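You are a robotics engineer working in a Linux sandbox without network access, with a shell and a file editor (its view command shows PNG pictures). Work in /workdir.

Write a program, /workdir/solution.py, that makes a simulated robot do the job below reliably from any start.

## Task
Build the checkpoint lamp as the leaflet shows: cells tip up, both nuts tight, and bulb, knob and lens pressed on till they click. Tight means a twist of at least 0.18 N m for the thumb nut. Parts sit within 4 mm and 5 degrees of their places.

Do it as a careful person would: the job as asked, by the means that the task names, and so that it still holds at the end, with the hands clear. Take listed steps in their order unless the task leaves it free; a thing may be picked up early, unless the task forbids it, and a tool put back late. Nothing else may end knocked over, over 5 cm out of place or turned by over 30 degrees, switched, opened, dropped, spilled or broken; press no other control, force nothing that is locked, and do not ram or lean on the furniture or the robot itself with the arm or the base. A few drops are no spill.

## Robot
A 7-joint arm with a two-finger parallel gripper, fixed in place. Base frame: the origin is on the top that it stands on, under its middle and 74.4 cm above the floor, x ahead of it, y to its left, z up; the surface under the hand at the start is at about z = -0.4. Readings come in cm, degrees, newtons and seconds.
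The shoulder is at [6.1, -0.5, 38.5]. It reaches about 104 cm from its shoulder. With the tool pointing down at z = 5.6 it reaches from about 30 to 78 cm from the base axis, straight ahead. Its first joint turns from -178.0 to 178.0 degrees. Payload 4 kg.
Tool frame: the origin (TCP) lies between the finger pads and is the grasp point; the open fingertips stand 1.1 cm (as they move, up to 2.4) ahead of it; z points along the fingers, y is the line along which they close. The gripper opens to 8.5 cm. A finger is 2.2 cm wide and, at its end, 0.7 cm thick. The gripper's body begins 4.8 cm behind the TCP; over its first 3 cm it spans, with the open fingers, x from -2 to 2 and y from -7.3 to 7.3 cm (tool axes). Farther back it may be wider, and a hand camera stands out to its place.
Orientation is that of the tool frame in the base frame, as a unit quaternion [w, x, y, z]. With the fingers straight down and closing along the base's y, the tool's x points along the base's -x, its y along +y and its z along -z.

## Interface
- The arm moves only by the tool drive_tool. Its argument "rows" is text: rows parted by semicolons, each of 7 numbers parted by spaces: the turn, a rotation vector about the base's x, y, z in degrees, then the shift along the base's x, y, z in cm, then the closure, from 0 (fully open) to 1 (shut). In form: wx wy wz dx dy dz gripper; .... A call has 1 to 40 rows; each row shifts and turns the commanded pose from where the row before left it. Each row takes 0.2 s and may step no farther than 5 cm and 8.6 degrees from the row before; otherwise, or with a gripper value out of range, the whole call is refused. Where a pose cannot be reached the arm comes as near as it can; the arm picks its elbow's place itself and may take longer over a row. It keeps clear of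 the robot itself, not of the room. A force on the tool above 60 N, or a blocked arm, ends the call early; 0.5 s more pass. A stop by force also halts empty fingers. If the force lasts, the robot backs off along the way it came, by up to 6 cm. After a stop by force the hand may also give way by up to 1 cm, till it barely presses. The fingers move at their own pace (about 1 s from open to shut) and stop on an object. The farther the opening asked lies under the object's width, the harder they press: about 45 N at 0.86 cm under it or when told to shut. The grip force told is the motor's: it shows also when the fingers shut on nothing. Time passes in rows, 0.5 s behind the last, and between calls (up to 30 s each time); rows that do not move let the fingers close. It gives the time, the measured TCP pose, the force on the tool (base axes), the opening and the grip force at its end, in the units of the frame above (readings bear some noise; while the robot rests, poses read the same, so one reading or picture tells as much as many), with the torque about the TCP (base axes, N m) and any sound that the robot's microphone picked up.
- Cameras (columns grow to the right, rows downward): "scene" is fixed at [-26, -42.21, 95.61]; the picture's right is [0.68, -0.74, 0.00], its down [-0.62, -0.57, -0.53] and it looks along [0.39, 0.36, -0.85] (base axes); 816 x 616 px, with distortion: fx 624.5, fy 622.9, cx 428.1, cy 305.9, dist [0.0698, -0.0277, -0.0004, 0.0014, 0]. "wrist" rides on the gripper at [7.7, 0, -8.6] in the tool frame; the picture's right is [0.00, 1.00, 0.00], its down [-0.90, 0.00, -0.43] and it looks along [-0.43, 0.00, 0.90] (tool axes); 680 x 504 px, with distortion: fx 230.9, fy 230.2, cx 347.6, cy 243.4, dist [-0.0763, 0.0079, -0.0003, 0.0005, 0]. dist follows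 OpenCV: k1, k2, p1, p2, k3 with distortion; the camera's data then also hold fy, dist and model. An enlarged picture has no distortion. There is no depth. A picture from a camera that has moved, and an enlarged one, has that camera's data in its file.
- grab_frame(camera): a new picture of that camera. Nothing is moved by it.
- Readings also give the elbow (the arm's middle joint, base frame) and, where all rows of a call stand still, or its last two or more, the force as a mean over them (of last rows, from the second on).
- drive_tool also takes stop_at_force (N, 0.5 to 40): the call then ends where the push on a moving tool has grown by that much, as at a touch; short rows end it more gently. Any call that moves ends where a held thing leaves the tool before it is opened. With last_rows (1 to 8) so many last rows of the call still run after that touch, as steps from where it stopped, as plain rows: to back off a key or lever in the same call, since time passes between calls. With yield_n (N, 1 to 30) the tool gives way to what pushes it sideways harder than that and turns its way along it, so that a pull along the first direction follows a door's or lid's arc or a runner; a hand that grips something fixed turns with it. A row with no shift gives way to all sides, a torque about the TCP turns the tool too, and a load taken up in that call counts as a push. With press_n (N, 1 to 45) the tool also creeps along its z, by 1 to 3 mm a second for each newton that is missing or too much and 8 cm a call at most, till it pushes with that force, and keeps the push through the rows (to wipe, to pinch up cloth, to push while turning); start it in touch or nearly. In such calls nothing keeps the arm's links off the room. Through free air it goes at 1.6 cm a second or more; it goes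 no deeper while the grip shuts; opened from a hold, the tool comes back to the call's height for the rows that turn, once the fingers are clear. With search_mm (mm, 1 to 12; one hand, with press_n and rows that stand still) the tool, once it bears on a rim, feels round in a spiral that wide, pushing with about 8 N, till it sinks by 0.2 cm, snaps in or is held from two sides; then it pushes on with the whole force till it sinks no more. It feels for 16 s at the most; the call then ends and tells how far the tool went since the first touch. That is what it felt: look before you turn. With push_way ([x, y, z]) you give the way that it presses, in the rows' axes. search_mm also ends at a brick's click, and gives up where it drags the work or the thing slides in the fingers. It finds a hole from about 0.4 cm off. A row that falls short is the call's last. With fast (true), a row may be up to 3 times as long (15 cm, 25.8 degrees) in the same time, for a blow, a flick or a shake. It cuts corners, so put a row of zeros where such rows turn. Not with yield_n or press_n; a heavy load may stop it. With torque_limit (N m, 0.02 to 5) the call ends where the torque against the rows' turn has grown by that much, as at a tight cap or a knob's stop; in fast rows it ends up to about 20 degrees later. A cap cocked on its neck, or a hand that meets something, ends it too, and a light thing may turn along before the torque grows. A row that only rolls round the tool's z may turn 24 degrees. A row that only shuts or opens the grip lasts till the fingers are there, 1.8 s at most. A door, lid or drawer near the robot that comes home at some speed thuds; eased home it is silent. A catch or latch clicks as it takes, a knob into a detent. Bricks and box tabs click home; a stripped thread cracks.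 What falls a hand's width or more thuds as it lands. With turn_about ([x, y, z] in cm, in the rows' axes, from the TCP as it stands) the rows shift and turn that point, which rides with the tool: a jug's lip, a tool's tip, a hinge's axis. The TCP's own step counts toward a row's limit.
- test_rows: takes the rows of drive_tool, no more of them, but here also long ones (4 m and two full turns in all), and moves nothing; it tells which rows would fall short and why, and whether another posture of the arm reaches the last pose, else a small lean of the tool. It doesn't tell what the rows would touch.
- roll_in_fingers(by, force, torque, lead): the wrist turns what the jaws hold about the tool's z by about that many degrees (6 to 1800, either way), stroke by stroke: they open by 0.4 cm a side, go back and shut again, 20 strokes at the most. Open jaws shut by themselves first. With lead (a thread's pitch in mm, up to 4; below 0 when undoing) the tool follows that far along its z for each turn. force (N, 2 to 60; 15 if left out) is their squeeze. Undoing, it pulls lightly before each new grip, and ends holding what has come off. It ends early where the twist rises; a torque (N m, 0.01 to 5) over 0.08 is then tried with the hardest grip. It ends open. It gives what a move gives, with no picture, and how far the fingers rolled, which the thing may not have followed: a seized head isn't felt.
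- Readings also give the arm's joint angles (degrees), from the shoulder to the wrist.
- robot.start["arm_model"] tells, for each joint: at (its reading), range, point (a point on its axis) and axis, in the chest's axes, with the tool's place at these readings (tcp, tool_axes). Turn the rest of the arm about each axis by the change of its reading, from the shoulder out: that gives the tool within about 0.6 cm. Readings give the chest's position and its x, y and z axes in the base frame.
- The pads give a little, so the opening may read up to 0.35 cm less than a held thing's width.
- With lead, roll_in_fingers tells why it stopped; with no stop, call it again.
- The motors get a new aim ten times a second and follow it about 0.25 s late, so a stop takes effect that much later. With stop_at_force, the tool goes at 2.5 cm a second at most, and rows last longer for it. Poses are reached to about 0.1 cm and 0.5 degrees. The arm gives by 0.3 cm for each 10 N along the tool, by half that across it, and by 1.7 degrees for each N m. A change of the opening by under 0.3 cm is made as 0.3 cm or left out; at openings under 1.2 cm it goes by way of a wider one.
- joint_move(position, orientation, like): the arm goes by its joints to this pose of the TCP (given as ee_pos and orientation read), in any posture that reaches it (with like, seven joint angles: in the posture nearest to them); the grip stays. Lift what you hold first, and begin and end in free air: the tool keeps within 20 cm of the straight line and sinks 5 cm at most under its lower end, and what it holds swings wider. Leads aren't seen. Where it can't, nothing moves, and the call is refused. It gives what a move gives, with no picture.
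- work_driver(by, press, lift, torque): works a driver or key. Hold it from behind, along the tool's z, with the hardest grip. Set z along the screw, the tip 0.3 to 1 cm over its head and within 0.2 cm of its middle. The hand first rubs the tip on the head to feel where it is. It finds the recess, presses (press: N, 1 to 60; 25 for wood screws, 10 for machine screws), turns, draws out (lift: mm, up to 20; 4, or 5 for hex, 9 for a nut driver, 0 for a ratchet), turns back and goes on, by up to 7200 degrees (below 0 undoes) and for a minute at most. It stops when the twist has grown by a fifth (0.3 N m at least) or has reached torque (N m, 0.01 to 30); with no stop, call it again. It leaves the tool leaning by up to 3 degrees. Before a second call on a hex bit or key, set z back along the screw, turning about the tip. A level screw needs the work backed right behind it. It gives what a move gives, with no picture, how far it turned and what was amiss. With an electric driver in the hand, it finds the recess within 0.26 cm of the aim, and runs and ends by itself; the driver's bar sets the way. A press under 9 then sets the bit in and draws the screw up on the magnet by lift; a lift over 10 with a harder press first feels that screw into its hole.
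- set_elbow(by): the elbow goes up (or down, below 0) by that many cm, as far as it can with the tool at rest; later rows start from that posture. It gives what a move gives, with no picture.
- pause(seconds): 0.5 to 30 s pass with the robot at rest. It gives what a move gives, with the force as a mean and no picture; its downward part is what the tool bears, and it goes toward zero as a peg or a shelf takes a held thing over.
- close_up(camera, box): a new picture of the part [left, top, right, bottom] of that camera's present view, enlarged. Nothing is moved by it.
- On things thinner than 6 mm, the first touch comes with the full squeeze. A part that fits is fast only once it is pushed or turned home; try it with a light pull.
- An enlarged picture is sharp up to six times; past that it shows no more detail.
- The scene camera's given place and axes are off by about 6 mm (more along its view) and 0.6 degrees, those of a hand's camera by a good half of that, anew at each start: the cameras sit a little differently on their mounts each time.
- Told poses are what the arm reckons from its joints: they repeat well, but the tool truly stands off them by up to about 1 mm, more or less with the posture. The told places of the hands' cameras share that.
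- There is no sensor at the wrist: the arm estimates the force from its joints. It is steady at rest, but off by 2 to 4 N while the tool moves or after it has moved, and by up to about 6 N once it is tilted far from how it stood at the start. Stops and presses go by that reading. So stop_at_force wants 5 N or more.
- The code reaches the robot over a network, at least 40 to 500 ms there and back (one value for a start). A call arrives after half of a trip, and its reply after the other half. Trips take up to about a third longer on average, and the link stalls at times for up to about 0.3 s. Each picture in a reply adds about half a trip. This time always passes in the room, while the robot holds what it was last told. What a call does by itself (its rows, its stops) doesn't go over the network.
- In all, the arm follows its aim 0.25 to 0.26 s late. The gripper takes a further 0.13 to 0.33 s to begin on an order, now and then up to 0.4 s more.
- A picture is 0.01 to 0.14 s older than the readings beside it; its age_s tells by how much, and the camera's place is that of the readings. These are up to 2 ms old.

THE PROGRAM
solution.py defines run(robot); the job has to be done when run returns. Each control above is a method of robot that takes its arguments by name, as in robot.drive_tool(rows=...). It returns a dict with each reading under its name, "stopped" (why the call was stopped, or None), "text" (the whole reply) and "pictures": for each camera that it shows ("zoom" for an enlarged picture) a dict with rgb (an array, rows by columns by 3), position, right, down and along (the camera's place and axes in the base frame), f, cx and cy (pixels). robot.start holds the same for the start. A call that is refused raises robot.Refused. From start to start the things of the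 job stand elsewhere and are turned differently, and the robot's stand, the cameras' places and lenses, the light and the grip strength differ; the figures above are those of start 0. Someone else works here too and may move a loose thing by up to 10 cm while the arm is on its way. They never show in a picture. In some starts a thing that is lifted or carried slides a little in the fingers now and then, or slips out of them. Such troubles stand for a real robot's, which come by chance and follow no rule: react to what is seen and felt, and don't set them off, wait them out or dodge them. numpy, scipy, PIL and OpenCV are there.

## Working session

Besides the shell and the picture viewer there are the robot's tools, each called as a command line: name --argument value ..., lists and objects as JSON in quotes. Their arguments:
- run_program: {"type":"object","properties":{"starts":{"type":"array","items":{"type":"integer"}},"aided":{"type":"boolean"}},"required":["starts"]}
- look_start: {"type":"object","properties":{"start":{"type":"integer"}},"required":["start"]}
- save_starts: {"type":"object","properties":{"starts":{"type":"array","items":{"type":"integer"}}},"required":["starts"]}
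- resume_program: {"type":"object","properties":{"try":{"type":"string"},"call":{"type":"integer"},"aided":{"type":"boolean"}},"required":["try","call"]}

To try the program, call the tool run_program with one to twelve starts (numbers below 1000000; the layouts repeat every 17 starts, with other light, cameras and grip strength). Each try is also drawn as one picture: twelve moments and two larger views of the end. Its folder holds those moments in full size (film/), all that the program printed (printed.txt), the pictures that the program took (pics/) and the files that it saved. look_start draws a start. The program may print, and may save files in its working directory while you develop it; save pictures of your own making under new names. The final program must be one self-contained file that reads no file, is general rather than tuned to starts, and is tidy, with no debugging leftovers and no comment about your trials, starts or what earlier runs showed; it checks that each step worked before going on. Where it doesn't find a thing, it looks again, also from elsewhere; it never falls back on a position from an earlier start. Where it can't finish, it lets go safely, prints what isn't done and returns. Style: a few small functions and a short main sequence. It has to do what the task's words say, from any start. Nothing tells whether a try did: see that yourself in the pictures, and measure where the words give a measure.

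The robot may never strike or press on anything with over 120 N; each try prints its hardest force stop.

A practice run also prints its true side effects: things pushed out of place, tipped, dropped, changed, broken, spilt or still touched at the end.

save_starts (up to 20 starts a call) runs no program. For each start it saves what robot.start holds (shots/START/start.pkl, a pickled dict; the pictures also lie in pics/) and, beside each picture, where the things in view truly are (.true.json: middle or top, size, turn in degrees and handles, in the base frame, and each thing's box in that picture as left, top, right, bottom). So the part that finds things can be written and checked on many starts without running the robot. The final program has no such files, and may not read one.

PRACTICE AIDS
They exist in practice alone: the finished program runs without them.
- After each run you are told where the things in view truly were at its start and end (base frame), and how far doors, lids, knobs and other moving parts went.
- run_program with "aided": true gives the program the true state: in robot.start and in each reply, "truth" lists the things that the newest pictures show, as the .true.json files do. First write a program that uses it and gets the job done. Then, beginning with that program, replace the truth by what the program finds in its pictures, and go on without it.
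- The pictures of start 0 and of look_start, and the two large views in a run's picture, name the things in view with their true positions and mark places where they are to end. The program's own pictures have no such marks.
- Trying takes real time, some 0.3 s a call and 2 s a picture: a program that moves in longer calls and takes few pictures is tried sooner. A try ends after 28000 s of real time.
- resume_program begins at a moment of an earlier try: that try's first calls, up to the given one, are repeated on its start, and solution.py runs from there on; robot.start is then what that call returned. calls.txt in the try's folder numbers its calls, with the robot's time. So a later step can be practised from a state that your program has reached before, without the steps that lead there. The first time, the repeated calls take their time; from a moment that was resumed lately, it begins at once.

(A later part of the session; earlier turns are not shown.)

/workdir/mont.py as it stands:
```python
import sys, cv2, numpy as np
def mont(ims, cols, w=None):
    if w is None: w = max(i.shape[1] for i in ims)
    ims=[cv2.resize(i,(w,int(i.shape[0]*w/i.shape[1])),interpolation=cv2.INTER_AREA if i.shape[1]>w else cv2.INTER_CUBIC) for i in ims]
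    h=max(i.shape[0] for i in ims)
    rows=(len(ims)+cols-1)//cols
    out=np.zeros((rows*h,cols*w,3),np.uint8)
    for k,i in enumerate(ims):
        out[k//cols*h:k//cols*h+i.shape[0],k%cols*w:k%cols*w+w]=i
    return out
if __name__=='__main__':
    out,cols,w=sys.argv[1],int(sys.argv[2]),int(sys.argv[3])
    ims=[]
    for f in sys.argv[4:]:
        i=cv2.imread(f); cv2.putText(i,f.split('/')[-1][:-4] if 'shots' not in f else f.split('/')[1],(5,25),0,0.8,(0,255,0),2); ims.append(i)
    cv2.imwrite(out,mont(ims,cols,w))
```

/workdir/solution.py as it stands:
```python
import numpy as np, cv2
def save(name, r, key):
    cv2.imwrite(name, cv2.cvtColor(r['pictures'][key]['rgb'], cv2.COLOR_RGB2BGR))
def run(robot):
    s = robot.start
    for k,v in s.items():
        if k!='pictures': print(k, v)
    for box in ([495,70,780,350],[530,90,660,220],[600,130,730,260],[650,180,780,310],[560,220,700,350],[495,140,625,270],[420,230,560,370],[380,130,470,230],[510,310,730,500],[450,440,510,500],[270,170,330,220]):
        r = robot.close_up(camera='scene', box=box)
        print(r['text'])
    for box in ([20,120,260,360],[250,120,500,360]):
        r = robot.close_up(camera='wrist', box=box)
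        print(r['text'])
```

View /workdir/m.png

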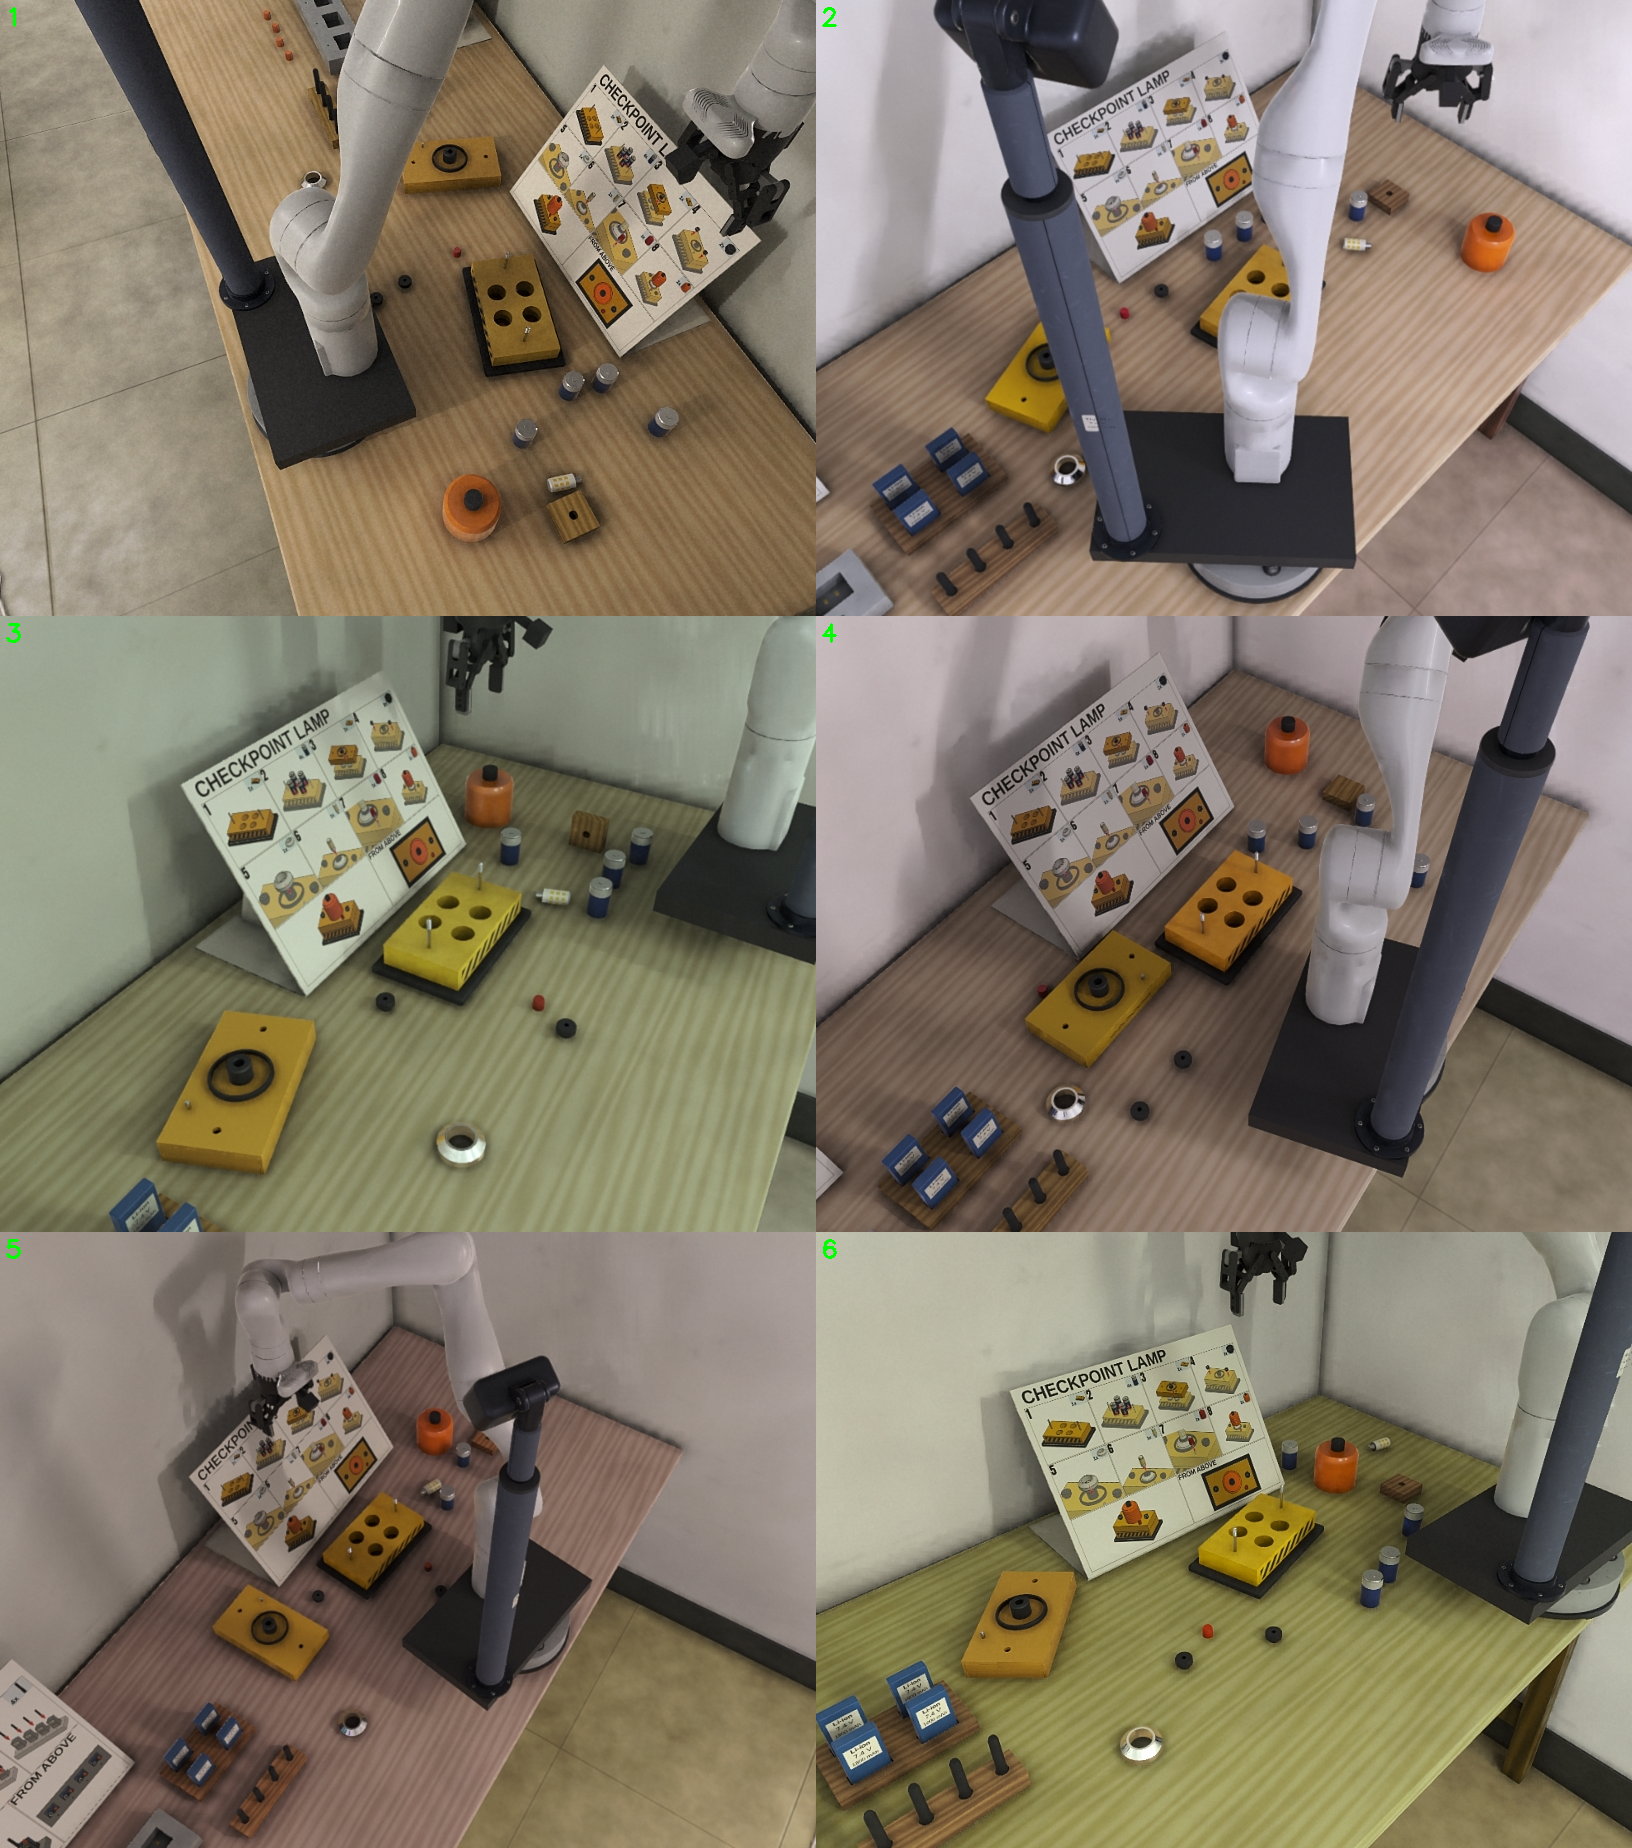

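View /workdir/m2.png

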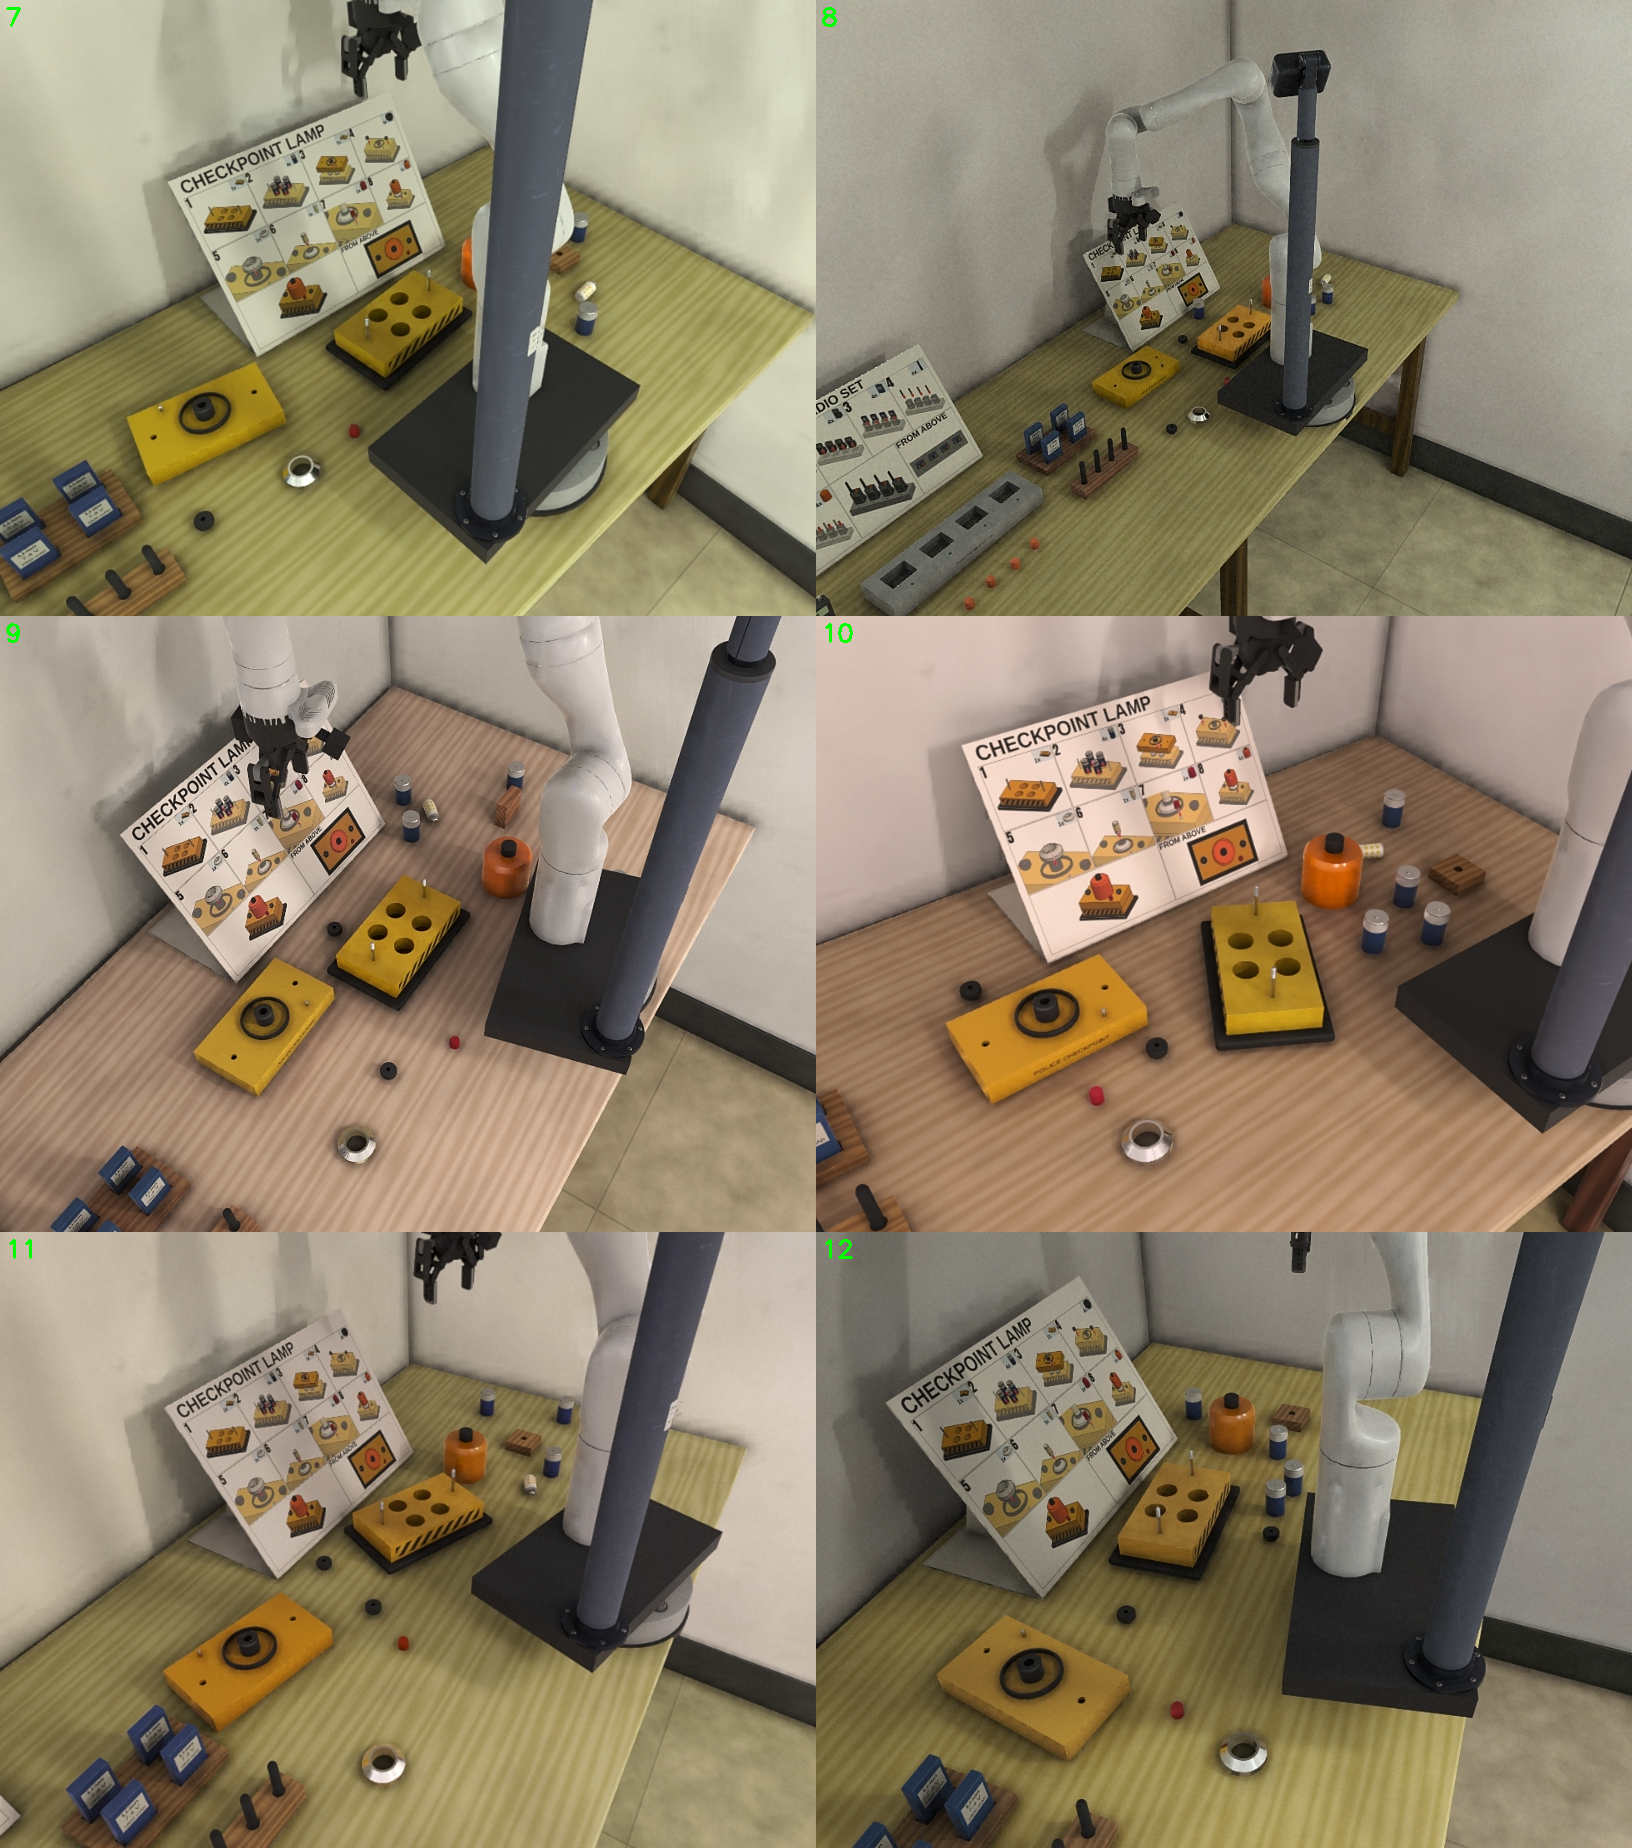

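View /workdir/m3.png

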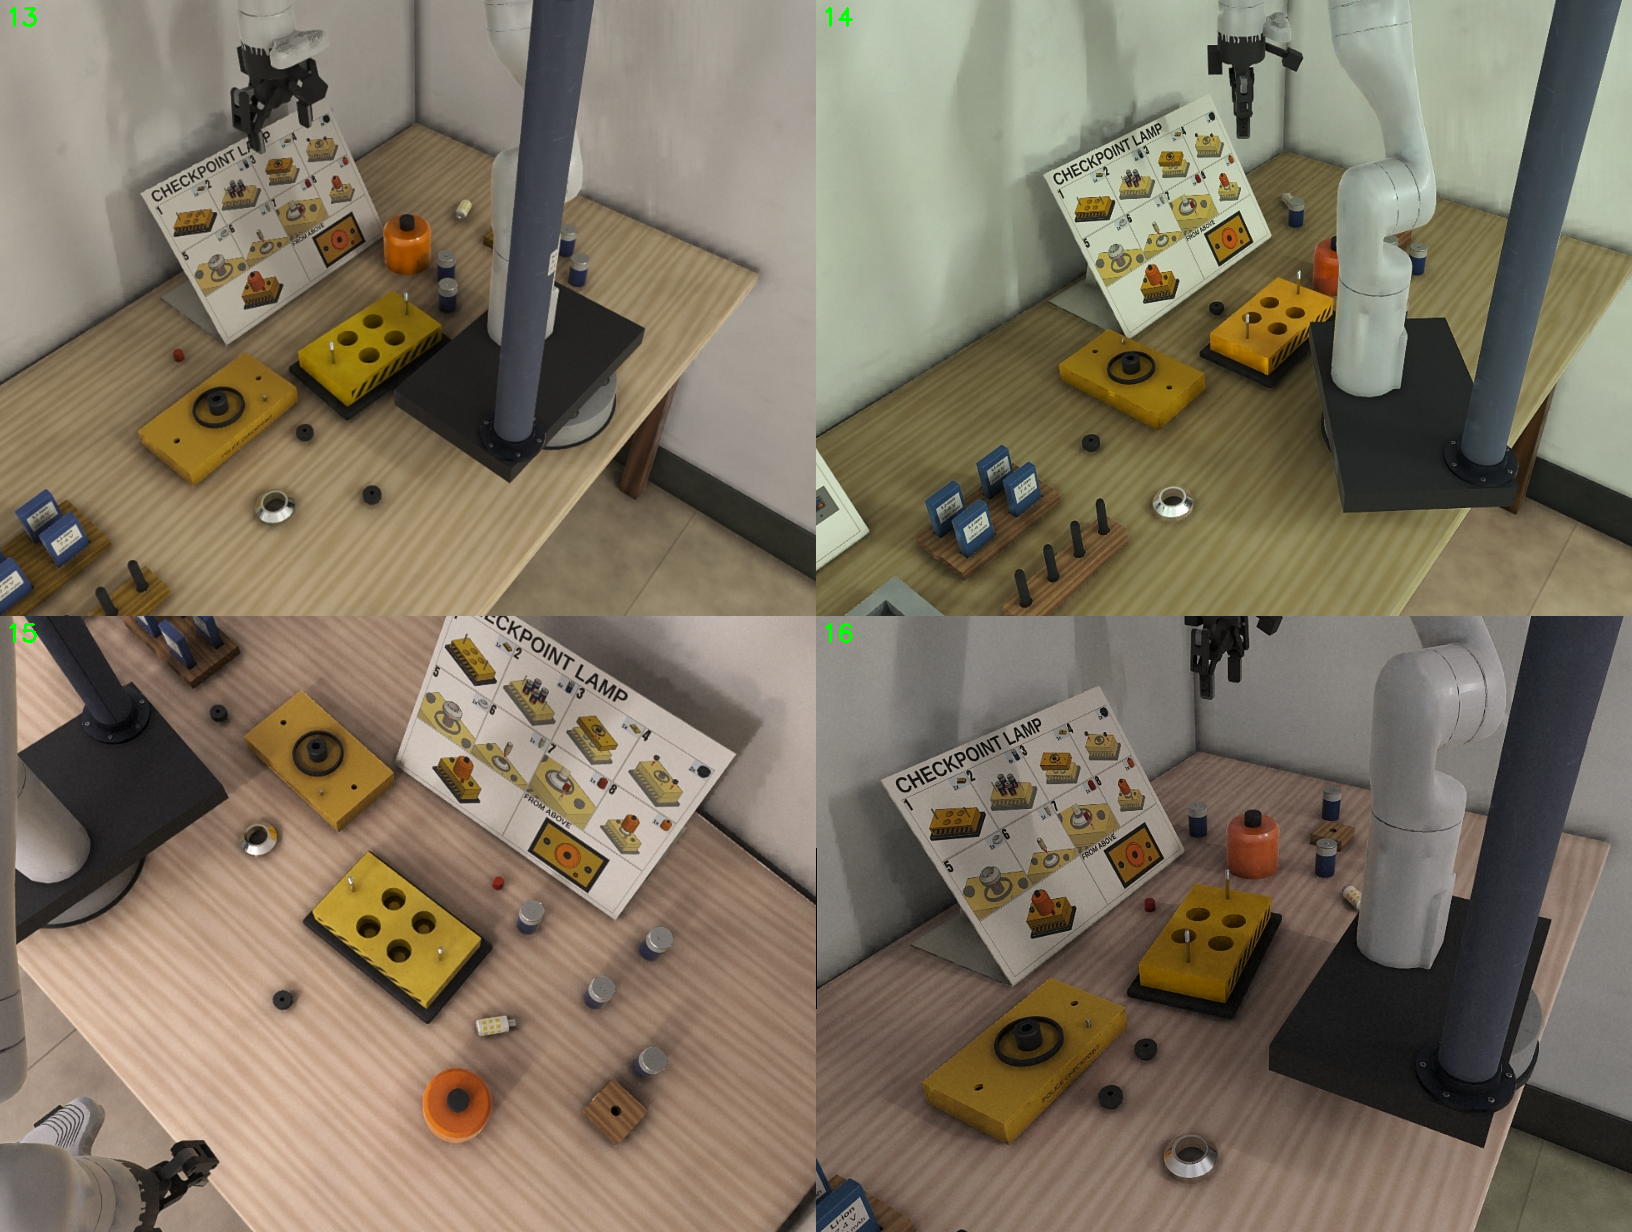

